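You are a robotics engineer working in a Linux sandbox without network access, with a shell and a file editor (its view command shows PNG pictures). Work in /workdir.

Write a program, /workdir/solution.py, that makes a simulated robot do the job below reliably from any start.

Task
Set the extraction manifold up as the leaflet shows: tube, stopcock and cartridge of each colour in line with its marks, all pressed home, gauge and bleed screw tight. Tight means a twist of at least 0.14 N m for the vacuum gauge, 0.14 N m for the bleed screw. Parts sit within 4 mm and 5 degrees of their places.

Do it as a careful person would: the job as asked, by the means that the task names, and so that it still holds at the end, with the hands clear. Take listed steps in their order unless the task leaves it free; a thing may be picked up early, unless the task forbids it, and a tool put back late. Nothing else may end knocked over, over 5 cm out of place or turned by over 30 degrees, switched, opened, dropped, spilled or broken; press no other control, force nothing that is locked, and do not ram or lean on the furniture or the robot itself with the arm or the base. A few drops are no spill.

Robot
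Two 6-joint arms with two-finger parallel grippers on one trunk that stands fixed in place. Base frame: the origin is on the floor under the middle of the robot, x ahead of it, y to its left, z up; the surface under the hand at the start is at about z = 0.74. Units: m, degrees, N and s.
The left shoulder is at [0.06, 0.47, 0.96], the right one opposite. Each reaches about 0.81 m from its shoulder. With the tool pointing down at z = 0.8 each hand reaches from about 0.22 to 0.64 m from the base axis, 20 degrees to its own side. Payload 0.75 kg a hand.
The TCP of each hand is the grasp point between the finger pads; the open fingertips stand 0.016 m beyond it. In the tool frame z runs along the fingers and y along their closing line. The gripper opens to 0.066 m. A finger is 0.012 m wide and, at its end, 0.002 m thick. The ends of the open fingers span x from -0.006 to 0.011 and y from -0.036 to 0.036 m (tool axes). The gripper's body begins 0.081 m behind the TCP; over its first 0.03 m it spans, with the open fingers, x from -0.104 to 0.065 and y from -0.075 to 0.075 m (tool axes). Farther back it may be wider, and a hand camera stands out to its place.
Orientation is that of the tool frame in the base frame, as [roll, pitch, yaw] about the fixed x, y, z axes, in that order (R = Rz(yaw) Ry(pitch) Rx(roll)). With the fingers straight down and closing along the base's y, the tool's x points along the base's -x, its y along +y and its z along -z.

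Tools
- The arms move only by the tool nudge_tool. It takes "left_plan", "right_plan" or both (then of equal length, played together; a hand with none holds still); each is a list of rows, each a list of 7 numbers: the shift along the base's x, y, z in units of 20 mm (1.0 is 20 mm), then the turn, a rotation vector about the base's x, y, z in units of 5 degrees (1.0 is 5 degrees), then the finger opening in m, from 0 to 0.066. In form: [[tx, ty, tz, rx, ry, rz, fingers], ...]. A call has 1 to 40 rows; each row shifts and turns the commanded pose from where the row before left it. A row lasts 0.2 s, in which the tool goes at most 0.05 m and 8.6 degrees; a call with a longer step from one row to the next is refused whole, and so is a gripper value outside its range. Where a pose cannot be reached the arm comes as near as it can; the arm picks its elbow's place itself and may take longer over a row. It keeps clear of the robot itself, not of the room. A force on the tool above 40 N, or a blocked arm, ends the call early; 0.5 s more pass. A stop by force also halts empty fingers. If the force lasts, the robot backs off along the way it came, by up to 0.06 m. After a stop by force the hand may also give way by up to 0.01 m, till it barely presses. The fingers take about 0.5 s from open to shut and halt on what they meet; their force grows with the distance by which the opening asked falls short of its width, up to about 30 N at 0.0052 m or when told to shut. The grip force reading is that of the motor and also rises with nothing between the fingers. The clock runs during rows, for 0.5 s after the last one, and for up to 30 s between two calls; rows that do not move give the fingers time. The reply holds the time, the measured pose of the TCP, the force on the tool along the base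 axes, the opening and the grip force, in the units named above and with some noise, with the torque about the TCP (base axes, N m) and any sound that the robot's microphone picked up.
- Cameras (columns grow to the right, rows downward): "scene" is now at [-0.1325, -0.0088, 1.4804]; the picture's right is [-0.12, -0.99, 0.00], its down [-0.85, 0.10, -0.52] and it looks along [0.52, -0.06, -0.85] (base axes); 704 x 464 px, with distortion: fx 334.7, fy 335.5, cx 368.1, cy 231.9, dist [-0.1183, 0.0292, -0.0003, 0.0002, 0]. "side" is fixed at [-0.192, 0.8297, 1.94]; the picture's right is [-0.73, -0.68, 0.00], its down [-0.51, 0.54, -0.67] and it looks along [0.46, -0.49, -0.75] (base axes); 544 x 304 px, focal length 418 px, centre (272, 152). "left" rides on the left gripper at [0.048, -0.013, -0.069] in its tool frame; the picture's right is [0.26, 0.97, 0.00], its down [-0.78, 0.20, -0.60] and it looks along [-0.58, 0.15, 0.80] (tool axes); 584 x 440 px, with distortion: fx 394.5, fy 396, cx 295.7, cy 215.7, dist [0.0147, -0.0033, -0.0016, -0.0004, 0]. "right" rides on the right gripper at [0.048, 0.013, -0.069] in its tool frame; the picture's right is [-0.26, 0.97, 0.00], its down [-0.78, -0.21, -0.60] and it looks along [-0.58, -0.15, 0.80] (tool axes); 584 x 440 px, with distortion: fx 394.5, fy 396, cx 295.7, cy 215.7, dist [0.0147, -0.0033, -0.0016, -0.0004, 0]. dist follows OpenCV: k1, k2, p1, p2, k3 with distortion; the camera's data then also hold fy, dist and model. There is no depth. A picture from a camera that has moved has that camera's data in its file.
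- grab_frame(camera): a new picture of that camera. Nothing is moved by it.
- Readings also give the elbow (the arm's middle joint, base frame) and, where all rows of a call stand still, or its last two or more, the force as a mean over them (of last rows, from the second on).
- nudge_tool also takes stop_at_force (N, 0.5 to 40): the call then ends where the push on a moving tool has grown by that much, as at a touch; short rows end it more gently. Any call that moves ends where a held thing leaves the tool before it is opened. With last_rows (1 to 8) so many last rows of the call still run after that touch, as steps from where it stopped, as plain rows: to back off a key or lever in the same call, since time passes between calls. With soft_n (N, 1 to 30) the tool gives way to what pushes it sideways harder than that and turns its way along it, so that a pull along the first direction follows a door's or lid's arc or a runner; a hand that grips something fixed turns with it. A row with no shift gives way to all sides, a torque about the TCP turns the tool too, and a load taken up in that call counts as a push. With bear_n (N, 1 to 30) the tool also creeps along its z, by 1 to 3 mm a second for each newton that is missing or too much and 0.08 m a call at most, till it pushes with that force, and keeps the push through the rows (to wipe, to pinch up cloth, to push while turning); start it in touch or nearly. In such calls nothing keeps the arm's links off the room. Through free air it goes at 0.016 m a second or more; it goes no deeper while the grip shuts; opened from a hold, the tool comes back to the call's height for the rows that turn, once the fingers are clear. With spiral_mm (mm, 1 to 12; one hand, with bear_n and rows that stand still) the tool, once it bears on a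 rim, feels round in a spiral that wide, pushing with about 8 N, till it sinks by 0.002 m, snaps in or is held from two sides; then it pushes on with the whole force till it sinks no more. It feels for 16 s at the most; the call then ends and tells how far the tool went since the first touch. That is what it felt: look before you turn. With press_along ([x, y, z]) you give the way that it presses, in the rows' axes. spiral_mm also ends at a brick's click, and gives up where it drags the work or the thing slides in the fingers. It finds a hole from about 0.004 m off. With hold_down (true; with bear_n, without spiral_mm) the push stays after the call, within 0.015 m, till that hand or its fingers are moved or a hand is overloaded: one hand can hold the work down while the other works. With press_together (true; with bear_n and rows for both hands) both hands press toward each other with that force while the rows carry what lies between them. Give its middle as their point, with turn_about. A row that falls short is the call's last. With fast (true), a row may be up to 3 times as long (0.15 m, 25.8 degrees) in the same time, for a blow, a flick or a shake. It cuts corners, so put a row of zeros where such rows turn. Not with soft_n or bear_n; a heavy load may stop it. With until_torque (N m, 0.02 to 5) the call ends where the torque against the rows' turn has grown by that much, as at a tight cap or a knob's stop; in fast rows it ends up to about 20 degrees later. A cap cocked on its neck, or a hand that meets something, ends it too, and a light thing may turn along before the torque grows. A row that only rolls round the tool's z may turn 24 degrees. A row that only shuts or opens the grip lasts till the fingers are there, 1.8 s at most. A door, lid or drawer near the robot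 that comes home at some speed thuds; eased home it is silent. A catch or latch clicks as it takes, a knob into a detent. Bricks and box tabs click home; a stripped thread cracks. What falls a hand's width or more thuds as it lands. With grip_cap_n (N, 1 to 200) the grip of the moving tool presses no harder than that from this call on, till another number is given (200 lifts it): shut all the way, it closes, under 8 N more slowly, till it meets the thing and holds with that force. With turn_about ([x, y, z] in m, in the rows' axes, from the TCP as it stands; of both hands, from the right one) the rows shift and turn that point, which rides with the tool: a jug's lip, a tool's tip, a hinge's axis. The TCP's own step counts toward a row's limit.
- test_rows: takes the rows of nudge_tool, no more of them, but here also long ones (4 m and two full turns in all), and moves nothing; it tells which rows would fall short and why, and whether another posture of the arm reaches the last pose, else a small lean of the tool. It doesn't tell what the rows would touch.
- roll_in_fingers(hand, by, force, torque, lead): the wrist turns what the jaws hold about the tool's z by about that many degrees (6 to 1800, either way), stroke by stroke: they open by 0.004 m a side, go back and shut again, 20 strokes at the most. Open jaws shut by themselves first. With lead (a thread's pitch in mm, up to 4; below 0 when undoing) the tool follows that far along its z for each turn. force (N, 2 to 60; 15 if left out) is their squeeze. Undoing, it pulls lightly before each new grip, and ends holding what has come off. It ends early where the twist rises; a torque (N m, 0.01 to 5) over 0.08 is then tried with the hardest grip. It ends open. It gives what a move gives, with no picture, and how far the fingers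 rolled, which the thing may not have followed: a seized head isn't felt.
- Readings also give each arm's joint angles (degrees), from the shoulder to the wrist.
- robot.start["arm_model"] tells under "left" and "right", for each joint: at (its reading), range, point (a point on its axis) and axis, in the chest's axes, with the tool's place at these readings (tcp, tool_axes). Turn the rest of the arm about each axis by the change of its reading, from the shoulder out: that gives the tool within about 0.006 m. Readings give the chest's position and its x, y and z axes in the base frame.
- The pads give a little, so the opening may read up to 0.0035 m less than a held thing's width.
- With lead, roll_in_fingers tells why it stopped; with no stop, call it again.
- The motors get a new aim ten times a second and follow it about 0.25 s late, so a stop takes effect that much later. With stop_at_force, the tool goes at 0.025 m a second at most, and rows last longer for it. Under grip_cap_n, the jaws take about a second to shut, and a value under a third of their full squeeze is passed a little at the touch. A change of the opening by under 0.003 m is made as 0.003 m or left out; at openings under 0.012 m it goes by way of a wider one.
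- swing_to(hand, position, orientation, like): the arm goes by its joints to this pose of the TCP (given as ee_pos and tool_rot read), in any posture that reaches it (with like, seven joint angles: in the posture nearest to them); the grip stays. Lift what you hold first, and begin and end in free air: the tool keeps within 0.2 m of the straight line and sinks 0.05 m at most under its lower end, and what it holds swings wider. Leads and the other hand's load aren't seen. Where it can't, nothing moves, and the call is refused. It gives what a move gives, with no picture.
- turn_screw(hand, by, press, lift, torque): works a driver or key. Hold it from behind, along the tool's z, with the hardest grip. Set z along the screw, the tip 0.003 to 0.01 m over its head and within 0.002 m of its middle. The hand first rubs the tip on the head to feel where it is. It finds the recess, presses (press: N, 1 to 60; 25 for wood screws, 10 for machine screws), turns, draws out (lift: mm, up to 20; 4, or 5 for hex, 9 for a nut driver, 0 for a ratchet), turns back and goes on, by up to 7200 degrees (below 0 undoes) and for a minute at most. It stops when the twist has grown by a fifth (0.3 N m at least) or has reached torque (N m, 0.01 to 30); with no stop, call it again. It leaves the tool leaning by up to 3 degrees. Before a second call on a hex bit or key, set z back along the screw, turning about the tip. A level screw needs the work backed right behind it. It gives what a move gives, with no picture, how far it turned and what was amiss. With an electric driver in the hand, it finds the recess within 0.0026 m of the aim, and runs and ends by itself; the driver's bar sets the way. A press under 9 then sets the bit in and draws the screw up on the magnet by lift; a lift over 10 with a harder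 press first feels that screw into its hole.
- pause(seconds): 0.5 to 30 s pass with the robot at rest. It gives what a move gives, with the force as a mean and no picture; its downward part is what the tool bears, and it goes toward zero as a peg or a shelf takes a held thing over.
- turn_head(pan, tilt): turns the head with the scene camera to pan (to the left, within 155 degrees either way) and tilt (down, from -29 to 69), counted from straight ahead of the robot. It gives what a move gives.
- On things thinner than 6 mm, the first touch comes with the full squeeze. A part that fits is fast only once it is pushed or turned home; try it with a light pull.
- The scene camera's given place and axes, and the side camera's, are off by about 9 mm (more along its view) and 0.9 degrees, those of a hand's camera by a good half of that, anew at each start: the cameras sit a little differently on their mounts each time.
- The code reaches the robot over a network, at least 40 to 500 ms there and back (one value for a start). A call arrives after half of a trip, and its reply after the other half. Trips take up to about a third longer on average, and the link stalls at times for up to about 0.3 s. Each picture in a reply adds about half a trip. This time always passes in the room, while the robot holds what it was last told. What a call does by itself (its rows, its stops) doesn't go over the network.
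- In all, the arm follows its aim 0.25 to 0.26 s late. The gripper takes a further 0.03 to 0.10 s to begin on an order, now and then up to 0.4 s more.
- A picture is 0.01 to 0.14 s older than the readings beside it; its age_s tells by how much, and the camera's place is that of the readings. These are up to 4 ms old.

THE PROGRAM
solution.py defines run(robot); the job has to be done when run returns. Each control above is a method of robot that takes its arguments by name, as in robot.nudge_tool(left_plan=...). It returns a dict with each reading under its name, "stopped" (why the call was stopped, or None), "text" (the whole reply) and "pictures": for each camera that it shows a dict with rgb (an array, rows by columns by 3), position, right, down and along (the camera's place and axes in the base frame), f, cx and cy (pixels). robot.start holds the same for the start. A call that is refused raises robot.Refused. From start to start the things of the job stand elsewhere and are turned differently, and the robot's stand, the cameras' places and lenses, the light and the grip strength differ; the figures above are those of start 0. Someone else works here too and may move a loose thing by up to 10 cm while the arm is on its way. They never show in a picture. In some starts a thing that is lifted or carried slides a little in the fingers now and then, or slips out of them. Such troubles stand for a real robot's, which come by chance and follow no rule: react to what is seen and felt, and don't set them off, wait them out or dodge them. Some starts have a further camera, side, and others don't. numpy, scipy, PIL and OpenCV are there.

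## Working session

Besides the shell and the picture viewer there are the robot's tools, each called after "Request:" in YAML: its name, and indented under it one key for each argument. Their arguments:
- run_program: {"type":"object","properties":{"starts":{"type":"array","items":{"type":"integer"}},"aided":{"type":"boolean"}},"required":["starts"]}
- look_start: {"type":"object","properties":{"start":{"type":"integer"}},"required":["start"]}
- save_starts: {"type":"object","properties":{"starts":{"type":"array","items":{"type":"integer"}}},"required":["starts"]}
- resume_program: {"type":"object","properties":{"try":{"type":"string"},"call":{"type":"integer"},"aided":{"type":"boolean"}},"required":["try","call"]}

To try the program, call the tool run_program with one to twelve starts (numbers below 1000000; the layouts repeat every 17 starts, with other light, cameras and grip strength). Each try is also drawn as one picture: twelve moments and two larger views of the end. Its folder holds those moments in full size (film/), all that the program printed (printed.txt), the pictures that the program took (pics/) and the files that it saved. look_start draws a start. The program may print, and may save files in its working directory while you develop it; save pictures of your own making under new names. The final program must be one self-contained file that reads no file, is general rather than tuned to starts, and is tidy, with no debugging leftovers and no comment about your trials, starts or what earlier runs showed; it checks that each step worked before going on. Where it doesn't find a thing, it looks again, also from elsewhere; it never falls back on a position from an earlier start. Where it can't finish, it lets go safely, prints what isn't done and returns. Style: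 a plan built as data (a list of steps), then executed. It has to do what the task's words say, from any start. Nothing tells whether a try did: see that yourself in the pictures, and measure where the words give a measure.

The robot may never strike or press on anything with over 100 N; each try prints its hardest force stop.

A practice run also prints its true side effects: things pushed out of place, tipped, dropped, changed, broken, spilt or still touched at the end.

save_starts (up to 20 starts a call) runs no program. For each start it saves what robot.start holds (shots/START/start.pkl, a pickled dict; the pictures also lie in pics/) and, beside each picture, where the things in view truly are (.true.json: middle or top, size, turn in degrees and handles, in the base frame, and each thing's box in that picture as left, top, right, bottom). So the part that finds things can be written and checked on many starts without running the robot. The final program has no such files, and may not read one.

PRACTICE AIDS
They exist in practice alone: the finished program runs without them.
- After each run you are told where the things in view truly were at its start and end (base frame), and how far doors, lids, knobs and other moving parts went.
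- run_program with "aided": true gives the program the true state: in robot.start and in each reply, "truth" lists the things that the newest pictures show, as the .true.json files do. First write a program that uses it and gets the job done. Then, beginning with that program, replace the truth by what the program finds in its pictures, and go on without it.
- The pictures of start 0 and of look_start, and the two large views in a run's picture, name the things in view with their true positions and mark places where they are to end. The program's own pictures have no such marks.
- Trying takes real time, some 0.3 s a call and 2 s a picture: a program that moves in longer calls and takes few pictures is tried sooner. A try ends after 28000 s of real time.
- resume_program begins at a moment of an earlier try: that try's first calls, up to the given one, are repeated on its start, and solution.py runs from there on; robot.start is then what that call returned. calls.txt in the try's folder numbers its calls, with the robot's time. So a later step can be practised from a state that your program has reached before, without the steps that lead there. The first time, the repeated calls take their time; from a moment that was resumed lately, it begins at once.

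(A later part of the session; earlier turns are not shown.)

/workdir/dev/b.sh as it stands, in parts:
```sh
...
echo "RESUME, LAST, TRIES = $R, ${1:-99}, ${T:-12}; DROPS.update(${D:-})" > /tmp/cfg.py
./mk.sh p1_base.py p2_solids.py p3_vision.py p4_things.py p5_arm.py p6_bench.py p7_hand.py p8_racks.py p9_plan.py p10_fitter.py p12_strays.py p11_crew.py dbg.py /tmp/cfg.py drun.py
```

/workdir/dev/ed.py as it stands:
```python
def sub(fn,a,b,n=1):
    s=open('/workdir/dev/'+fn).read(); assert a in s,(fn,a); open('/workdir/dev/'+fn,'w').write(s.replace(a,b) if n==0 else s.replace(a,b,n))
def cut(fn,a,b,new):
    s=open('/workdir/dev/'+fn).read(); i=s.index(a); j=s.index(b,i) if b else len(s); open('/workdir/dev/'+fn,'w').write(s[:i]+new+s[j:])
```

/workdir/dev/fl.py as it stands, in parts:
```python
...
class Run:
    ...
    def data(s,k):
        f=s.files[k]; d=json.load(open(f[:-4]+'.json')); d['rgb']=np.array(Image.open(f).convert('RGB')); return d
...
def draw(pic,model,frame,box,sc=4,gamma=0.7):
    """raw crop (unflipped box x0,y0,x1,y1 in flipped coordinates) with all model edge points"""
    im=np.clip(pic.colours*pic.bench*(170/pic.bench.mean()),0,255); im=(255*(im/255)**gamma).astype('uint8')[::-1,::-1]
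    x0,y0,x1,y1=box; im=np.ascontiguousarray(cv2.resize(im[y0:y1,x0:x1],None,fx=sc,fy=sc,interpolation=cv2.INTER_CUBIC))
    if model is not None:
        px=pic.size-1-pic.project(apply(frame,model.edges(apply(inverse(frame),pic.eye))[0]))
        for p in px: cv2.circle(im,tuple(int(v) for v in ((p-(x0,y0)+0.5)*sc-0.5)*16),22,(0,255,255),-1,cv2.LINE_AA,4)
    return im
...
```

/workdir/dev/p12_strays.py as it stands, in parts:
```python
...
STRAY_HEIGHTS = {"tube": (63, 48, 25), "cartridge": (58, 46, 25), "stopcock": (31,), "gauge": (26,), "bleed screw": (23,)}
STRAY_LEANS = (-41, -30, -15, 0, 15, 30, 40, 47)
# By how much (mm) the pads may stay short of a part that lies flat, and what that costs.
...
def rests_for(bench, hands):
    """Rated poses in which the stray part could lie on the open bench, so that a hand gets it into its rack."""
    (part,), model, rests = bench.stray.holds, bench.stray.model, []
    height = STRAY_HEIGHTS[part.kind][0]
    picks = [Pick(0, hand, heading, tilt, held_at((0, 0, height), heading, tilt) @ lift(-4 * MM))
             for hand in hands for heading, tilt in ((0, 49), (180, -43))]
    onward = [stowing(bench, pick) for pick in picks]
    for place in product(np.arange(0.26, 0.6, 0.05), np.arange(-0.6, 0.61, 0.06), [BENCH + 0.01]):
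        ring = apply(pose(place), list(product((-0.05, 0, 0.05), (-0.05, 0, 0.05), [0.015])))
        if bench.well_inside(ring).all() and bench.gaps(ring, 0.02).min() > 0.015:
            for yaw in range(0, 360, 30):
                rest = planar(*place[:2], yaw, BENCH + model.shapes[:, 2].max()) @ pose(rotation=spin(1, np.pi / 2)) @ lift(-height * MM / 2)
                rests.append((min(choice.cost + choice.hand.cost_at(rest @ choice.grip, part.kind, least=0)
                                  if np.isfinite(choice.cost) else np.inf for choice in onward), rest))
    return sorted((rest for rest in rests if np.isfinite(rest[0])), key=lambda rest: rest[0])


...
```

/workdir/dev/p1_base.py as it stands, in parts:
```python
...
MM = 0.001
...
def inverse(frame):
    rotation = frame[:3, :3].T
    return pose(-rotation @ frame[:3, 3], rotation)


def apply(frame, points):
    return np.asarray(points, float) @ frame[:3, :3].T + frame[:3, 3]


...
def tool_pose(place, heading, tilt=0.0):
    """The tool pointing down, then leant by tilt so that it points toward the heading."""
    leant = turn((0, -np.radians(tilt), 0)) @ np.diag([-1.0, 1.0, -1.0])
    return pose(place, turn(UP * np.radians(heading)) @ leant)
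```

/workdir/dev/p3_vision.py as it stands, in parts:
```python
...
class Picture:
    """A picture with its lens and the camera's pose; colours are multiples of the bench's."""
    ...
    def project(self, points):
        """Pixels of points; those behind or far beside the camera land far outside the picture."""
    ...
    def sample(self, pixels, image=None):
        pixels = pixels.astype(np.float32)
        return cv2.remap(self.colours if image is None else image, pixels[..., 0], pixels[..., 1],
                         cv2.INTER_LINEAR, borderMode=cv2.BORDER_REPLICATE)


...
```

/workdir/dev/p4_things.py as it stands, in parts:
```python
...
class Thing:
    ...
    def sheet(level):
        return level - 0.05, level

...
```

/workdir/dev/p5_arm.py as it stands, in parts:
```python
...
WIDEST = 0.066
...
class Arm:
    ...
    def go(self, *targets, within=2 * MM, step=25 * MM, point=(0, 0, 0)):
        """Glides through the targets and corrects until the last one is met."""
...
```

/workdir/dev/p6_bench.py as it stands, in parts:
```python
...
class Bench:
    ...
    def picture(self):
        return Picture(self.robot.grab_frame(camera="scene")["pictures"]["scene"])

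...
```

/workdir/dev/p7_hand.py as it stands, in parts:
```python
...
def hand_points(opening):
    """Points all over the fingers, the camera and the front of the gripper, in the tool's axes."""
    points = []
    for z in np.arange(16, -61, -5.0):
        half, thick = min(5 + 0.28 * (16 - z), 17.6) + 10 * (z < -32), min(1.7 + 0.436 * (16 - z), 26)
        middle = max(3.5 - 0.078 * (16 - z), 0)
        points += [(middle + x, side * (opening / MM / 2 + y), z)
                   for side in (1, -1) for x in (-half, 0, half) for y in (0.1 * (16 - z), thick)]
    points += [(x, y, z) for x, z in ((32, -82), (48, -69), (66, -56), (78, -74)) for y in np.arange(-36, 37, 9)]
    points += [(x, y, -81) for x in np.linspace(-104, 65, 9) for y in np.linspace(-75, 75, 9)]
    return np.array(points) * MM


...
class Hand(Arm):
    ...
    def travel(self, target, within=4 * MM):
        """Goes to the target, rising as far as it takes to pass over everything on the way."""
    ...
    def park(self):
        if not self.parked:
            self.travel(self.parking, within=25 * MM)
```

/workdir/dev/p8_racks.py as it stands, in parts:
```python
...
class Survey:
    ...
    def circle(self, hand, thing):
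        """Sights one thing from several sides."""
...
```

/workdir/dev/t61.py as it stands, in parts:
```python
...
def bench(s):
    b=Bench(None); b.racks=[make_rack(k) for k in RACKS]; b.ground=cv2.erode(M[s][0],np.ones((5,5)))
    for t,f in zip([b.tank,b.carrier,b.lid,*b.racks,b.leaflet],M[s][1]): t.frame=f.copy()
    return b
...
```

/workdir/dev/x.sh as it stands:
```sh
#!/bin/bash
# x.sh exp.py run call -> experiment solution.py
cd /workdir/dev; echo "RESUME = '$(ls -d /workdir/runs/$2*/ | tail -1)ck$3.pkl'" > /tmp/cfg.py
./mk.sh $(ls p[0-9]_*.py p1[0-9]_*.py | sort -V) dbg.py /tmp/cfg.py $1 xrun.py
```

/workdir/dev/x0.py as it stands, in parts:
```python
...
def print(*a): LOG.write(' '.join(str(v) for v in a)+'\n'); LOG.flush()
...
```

View /tmp/a.png

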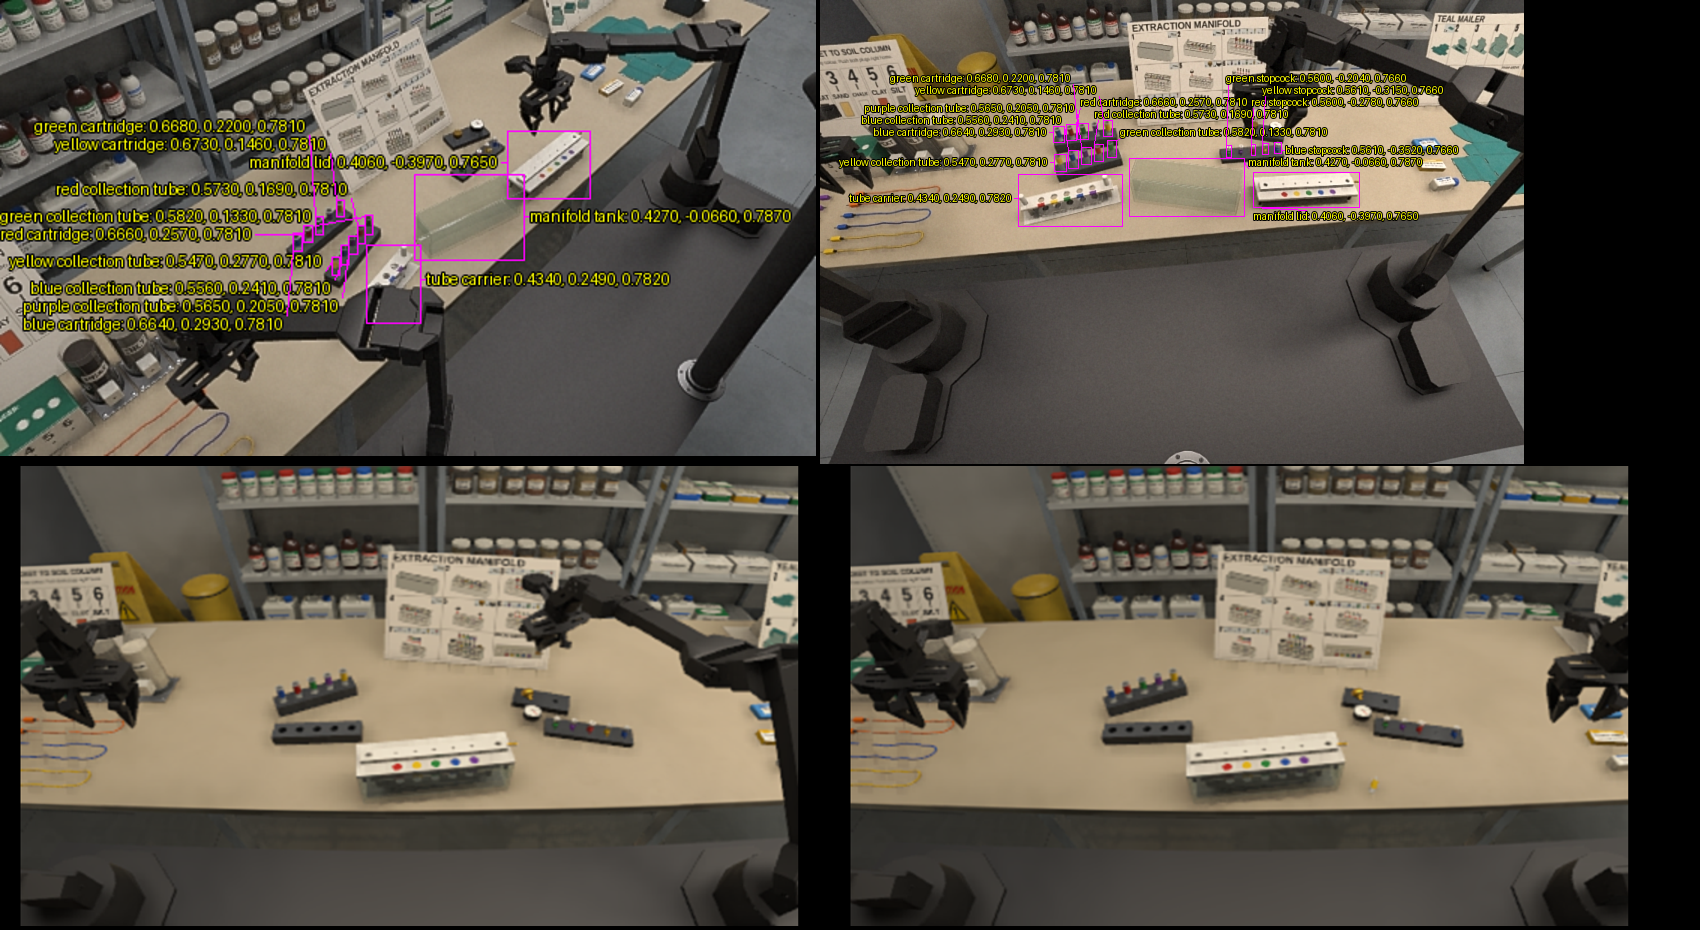

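```bash
cd /workdir/dev; cat > e61.py <<'E'
def experiment(crew):
    crew.bench.stray = None
    L, R = crew.hands; crew.park(); L.opening = WIDEST; R.opening = 0.026
    P = np.array([0.36, -0.10, 1.0])
    L.travel(tool_pose((0.36, 0.22, 1.06), -90, 50))
    for heading, tilt in ((0, 0), (90, 0), (-90, 0), (90, 80), (90, 50)):
        R.go(tool_pose(P, heading, tilt), step=40 * MM, within=5 * MM); p = L.picture()
        _REC.append(dict(n=-1, k=_S['grabs'] - 1, frame=p.frame, bench=p.bench, tool=R.tool, width=R.width))
E
./x.sh e61.py 036_start41 266
```

```text
(no output)
```

Request:
resume_program:
  try: "036_start41"
  call: 266
  aided: true

```text
start 41: the program ran to its end; ended at 624 s after 25 calls; force stops 0; side effects: none; picture: runs/042_start41/film.png
truly, at the start (base frame, m): manifold tank middle [0.515, -0.019, 0.787], turned -50.0 degrees; tube carrier middle [0.38, 0.275, 0.782], turned 88.0 degrees; manifold lid middle [0.403, -0.314, 0.765], turned -91.0 degrees; red collection tube middle [0.505, 0.198, 0.781], turned -88.0 degrees; yellow collection tube middle [0.5, 0.309, 0.781], turned -88.0 degrees; green collection tube middle [0.506, 0.161, 0.781], turned -88.0 degrees; blue collection tube middle [0.502, 0.272, 0.781], turned -88.0 degrees; purple collection tube middle [0.503, 0.235, 0.781], turned -88.0 degrees; red stopcock middle [0.499, -0.349, 0.766], turned -103.0 degrees; red cartridge middle [0.61, 0.294, 0.781], turned -65.0 degrees; yellow stopcock middle [0.491, -0.385, 0.766], turned -103.0 degrees; yellow cartridge middle [0.656, 0.193, 0.781], turned -65.0 degrees; green stopcock middle [0.515, -0.277, 0.766], turned -103.0 degrees; green cartridge middle [0.625, 0.26, 0.781], turned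 -65.0 degrees; blue stopcock middle [0.483, -0.422, 0.766], turned -103.0 degrees; blue cartridge middle [0.594, 0.328, 0.781], turned -65.0 degrees
truly, at the end (base frame, m): manifold tank middle [0.374, -0.012, 0.787], turned -84.0 degrees; tube carrier middle [0.375, -0.014, 0.788], turned -84.0 degrees; manifold lid middle [0.375, -0.018, 0.832], turned -84.0 degrees; red stopcock middle [0.499, -0.349, 0.766], turned -103.0 degrees; red cartridge middle [0.61, 0.294, 0.781], turned -65.0 degrees; yellow stopcock middle [0.491, -0.385, 0.766], turned -103.0 degrees; yellow cartridge middle [0.656, 0.193, 0.781], turned -65.0 degrees; green stopcock middle [0.515, -0.277, 0.766], turned -103.0 degrees; green cartridge middle [0.625, 0.26, 0.781], turned -65.0 degrees; blue stopcock middle [0.483, -0.422, 0.766], turned -103.0 degrees; blue cartridge middle [0.594, 0.328, 0.781], turned -65.0 degrees; purple stopcock middle [0.507, -0.313, 0.766], turned -103.0 degrees; purple cartridge middle [0.64, 0.227, 0.781], turned -65.0 degrees; vacuum gauge middle [0.601, -0.296, 0.767], turned -107.0 degrees; bleed screw middle [0.62, -0.232, 0.764], turned -107.0 degrees; stopcock holder middle [0.503, -0.35, 0.748], turned -103.0 degrees
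```

```bash
cd /workdir/dev; cat > t73.py <<'E'
from fl import *
R=Run('042'); ims=[]
for r in [r for r in R.fits if r['n']==-1]:
    p=R.picture(r); im=draw(p,None,None,(0,0,584,440),sc=1,gamma=0.45)
    pts=hand_points(0.026); px=p.size-1-p.project(apply(r['tool'],pts))
    for q,w in zip(px,pts): cv2.circle(im,tuple(int(v) for v in q),1,(0,255,255) if w[2]>-0.0805 or w[0]==0.032 else (255,60,60),-1)
    ims.append(im); print(inverse(r['tool'])@r['frame'][:,3])
sheet(ims,3)
E
python t73.py
```

```text
[ 0.015  0.391 -0.07   1.   ]
[-0.392  0.017 -0.064  1.   ]
[ 0.391 -0.016 -0.067  1.   ]
[-0.346 -0.406  0.333  1.   ]
[-0.375 -0.395  0.318  1.   ]
```

View /tmp/a.png

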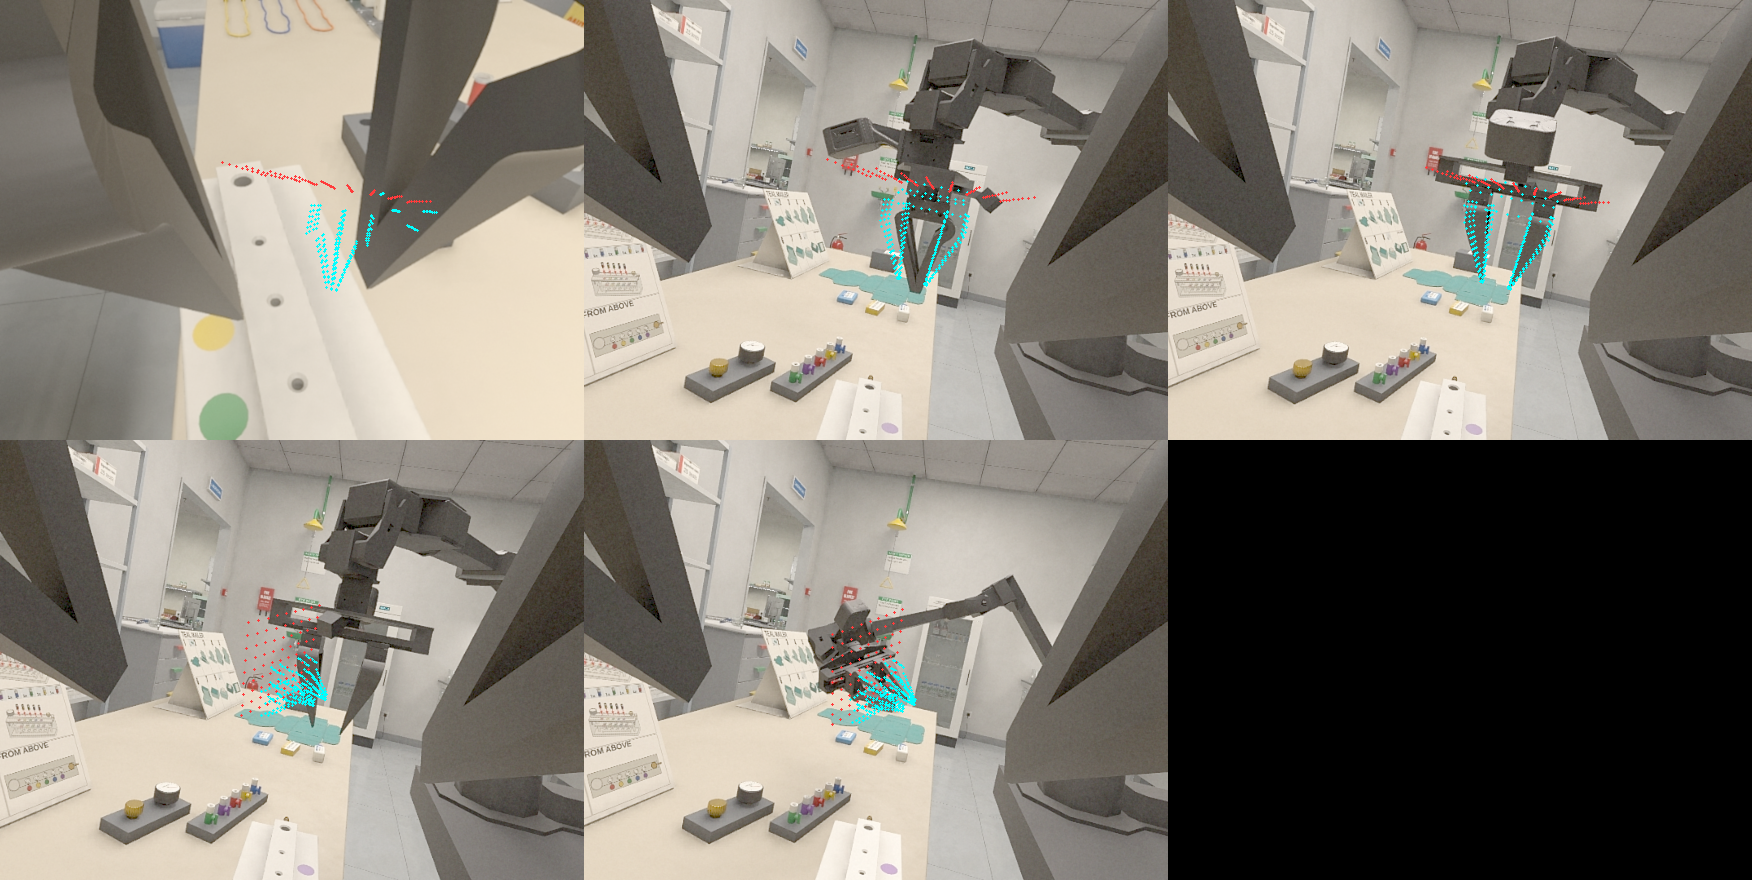

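```bash
cd /workdir/dev; cat > t73.py <<'E'
from fl import *
R=Run('042'); ims=[]
for r,ax,depth in zip([r for r in R.fits if r['n']==-1][:3],(0,1,1),(0,0,0)):
    p=Picture(R.data(r['k']+1),r['frame'],r['bench']); u,v=np.meshgrid(np.arange(-130,131,0.5),np.arange(-190,31,0.5))
    P=np.zeros(u.shape+(3,)); P[...,ax]=u*MM; P[...,2]=v*MM; P[...,1-ax]=depth
    im=p.sample(p.project(apply(r['tool'],P))); im=(255*np.clip(im/1.2,0,1)**0.45).astype('uint8').copy()
    for x in range(-120,121,20): cv2.line(im,((x+130)*2,0),((x+130)*2,441),(0,200,255) if x else (255,0,0),1); cv2.putText(im,str(x),((x+130)*2-12,436),0,0.35,(255,0,0))
    for z in range(-180,31,20): cv2.line(im,(0,(z+190)*2),(521,(z+190)*2),(0,200,255) if z else (255,0,0),1); cv2.putText(im,str(z),(0,(z+190)*2-2),0,0.35,(255,0,0))
    ims.append(im)
sheet(ims,3)
E
python t73.py
```

```text
(no output)
```

View /tmp/a.png

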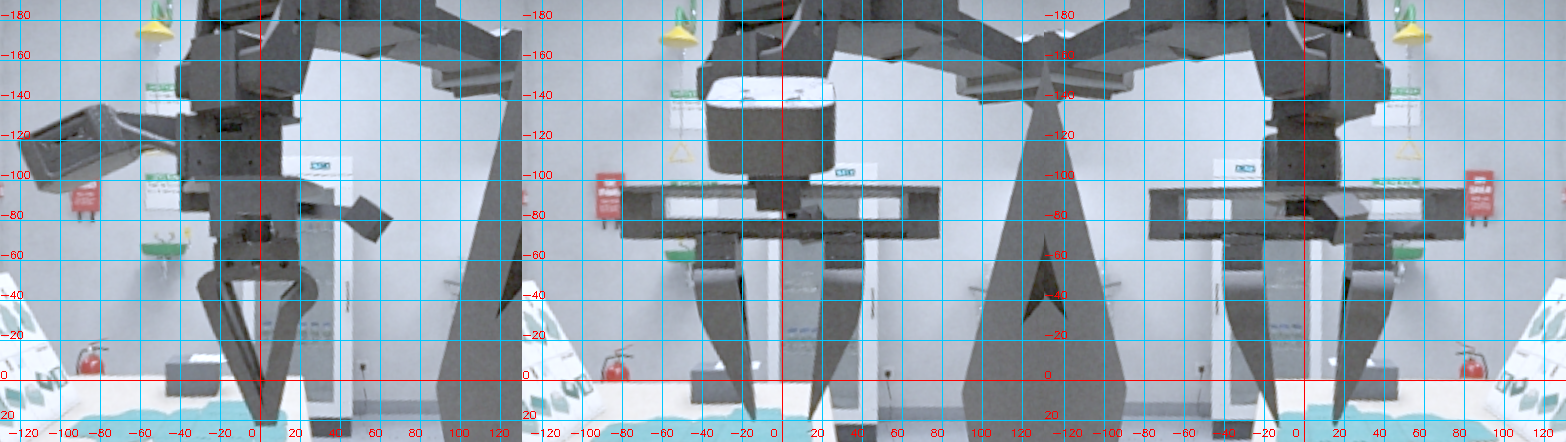

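```bash
cd /workdir/dev; cat > /tmp/e.py <<'E'
from ed import *
cut('p7_hand.py','''    points += [(x, y, z) for x, z in ((32, -82)''','''    return np.array(points) * MM''','''    rail = [(x, z) for x in (-22, 0, 22) for z in (-75, -100)]
    camera = (35, -78), (48, -70), (61, -71), (68, -87)
    housing = (-40, -87), (-60, -92), (-80, -95), (-105, -97), (-120, -120)
    for profile, half in ((rail, 77), (camera, 32), (housing, 28), (((-42, -145), (42, -145)), 42)):
        points += [(x, y, z) for x, z in profile for y in np.linspace(-half, half, half // 6)]
''')
sub('p7_hand.py','Points all over the fingers, the camera and the front of the gripper','Points all over the fingers and the front of the gripper')
sub('p12_strays.py','(-41, -30, -15, 0, 15, 30, 40, 47)','(-45, -38, -28, -15, 0, 15, 28, 38, 46, 52)')
sub('p12_strays.py','((0, 49), (180, -43))','((0, 46), (180, -42))')
E
PYTHONPATH=. python /tmp/e.py; python t72.py 0 4
```

```text
tube lean 90 at [0.542 0.094] dir -31 | l 2.31 lean 28 tilt 118 h45 rest [0.383 0.344] | l 0.59 lean 45 tilt 45 h66 RACK t1
tube lean 90 at [0.48  0.062] dir -66 | l 1.83 lean 28 tilt -118 h61 rest [0.491 0.36 ] | l 0.60 lean 45 tilt 45 h66 RACK t1
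tube lean 90 at [0.472 0.14 ] dir 45 | l 1.62 lean 15 tilt -105 h62 rest [0.487 0.344] | l 0.60 lean 45 tilt 45 h66 RACK t1
tube lean 90 at [0.433 0.13 ] dir -1 | l 1.50 lean 0 tilt 90 h63 rest [0.378 0.48 ] | l 0.63 lean 45 tilt 45 h66 RACK t1
gauge lean 180 at [ 0.441 -0.064] dir 49 | no hand gets at the black gauget1
gauge lean 180 at [0.433 0.005] dir -40 | no hand gets at the black gauget1
gauge lean 50 at [ 0.461 -0.095] dir 122 | no hand gets at the black gauget0
gauge lean 180 at [ 0.49  -0.084] dir 30 | r 1.53 lean 28 tilt 152 h22 rest [ 0.453 -0.551] | r 0.39 lean 38 tilt 52 h26 RACK t1
bleed screw lean 70 at [ 0.598 -0.192] dir 19 | no hand gets at the brass bleed screwt0
bleed screw lean 180 at [ 0.475 -0.123] dir 108 | r 1.83 lean 38 tilt 142 h17 rest [ 0.41  -0.589] | r 0.47 lean 45 tilt 45 h23 RACK t1
bleed screw lean 180 at [ 0.622 -0.189] dir -134 | no hand gets at the brass bleed screwt0
bleed screw lean 180 at [ 0.44  -0.161] dir -2 | r 1.81 lean 38 tilt 142 h17 rest [ 0.41  -0.589] | r 0.47 lean 45 tilt 45 h23 RACK t1
stopcock lean 132 at [ 0.436 -0.121] dir -77 | no hand gets at the yellow stopcockt0
stopcock lean 90 at [ 0.448 -0.044] dir -7 | no hand gets at the green stopcockt0
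stopcock lean 132 at [ 0.477 -0.299] dir -166 | no hand gets at the blue stopcockt0
stopcock lean 90 at [ 0.406 -0.287] dir -69 | r 1.20 lean 38 tilt 52 h35 RACK t0
cartridge lean 88 at [0.555 0.096] dir 52 | l 1.66 lean 15 tilt 88 h58 rest [0.381 0.48 ] | l 0.51 lean 45 tilt 45 h61 RACK t1
cartridge lean 88 at [0.407 0.05 ] dir -61 | no hand gets at the yellow cartridget0
cartridge lean 88 at [0.554 0.181] dir -107 | l 1.67 lean 21 tilt 73 h60 rest [0.381 0.48 ] | l 0.51 lean 45 tilt 45 h61 RACK t1
cartridge lean 180 at [0.543 0.202] dir 155 | l 1.88 lean 46 tilt -134 h46 rest [0.485 0.614] | l 0.53 lean 45 tilt 45 h61 RACK t2
```

```bash
cd /workdir/dev; ls; wc -l p*.py dbg.py drun.py; cat b.sh; cat drun.py
```

```text
TR.pkl
b.sh
bak10
bak5
bak6
bak7
bak8
bak9
dbg.py
drun.py
dv.py
e1.py
e10.py
e11.py
e12.py
e2.py
e3.py
e4.py
e40.py
e5.py
e50.py
e51.py
e6.py
e60.py
e61.py
e7.py
e8.py
e9.py
ed.py
fl.py
geo.py
l.sh
m.py
maps.pkl
mk.sh
mont.py
p10_fitter.py
p11_crew.py
p12_strays.py
p1_base.py
p2_solids.py
p3_vision.py
p4_things.py
p5_arm.py
p6_bench.py
p7_hand.py
p8_racks.py
p9_plan.py
plot.py
r.py
s.sh
t1.py
t10.py
t11.py
t12.py
t13.py
t14.py
t15.py
t16.py
t17.py
t18.py
t19.py
t2.py
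t20.py
t21.py
t22.py
t23.py
t24.py
t25.py
t26.py
t27.py
t28.py
t29.py
t3.py
t30.py
t31.py
t32.py
t33.py
t34.py
t4.py
t40.py
t41.py
t5.py
t50.py
t51.py
t52.py
t53.py
t54.py
t55.py
t56.py
t57.py
t58.py
t59.py
t6.py
t60.py
t61.py
t62.py
t63.py
t64.py
t65.py
t66.py
t67.py
t68.py
t69.py
t7.py
t70.py
t71.py
t72.py
t73.py
t8.py
t9.py
x.sh
x0.py
xrun.py
   427 p10_fitter.py
   255 p11_crew.py
   218 p12_strays.py
   106 p1_base.py
   168 p2_solids.py
   292 p3_vision.py
   202 p4_things.py
   216 p5_arm.py
   131 p6_bench.py
   226 p7_hand.py
   104 p8_racks.py
   247 p9_plan.py
    13 plot.py
    91 dbg.py
    29 drun.py
  2725 total
#!/bin/bash
# [D='{"red tube":[12]}'] [T=tries] b.sh [last step] [run call] -> dev solution.py
cd /workdir/dev; R=None; [ -n "$2" ] && R="'$(ls -d /workdir/runs/$2*/ | tail -1)ck$3.pkl'"
echo "RESUME, LAST, TRIES = $R, ${1:-99}, ${T:-12}; DROPS.update(${D:-})" > /tmp/cfg.py
./mk.sh p1_base.py p2_solids.py p3_vision.py p4_things.py p5_arm.py p6_bench.py p7_hand.py p8_racks.py p9_plan.py p10_fitter.py p12_strays.py p11_crew.py dbg.py /tmp/cfg.py drun.py
def restore(robot):
    class U(_pk.Unpickler):
        def persistent_load(self, p): return robot if p == 'robot' else globals()[p]
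    crew, s = U(open(RESUME, 'rb')).load(); _S.update(s, grabs=0); b = crew.bench
    for h in crew.hands: h.__dict__.setdefault('drags', [4.0])
    if hasattr(b, 'bare'): b.ground = cv2.erode(b.bare, np.ones((5, 5))); crew.aside = []
    b.__dict__.setdefault('stray', None); crew.__dict__.setdefault('swings', (-15, 75, -35, 35, -75, 15))
    for t in b.things: t._models = {}
    return crew
def run(robot):
    robot = Spy(robot); crew = restore(robot) if RESUME else Crew(robot); first = _S.get('step', 0); trouble = None
    h = crew.holder
    if h and h.width < 3 * MM:
        e, h.load, h.choice = h.choice.errand, None, None; crew.bench.lose(e.source, e.part, h.tool[:3, 3]); trouble = Trouble('old drop')
    for i, (words, step, *args) in list(enumerate(PLAN))[first:LAST]:
        _S['step'] = i; log('######', i, words); checkpoint(crew)
        for attempt in range(TRIES):
            try:
                if trouble: crew.recover(trouble)
                trouble = None; step(crew, *args); break
            except Trouble as t:
                trouble = t; log('TROUBLE', type(t).__name__, t, '@', _tb()); checkpoint(crew)
            except Exception:
                log('CRASH', repr(_sys.exc_info()[1]), _tb()); print('crashed in', words); _dump(); return
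        else: print('failed in', words, trouble); _dump(); return
    _dump(); log('DONE')
def _tb():
    import traceback; return '<'.join('%s:%d' % (f.name, f.lineno) for f in traceback.extract_tb(_sys.exc_info()[2])[:0:-1])
def _dump(): _P(open('fits.pkl', 'wb')).dump(_REC)
```

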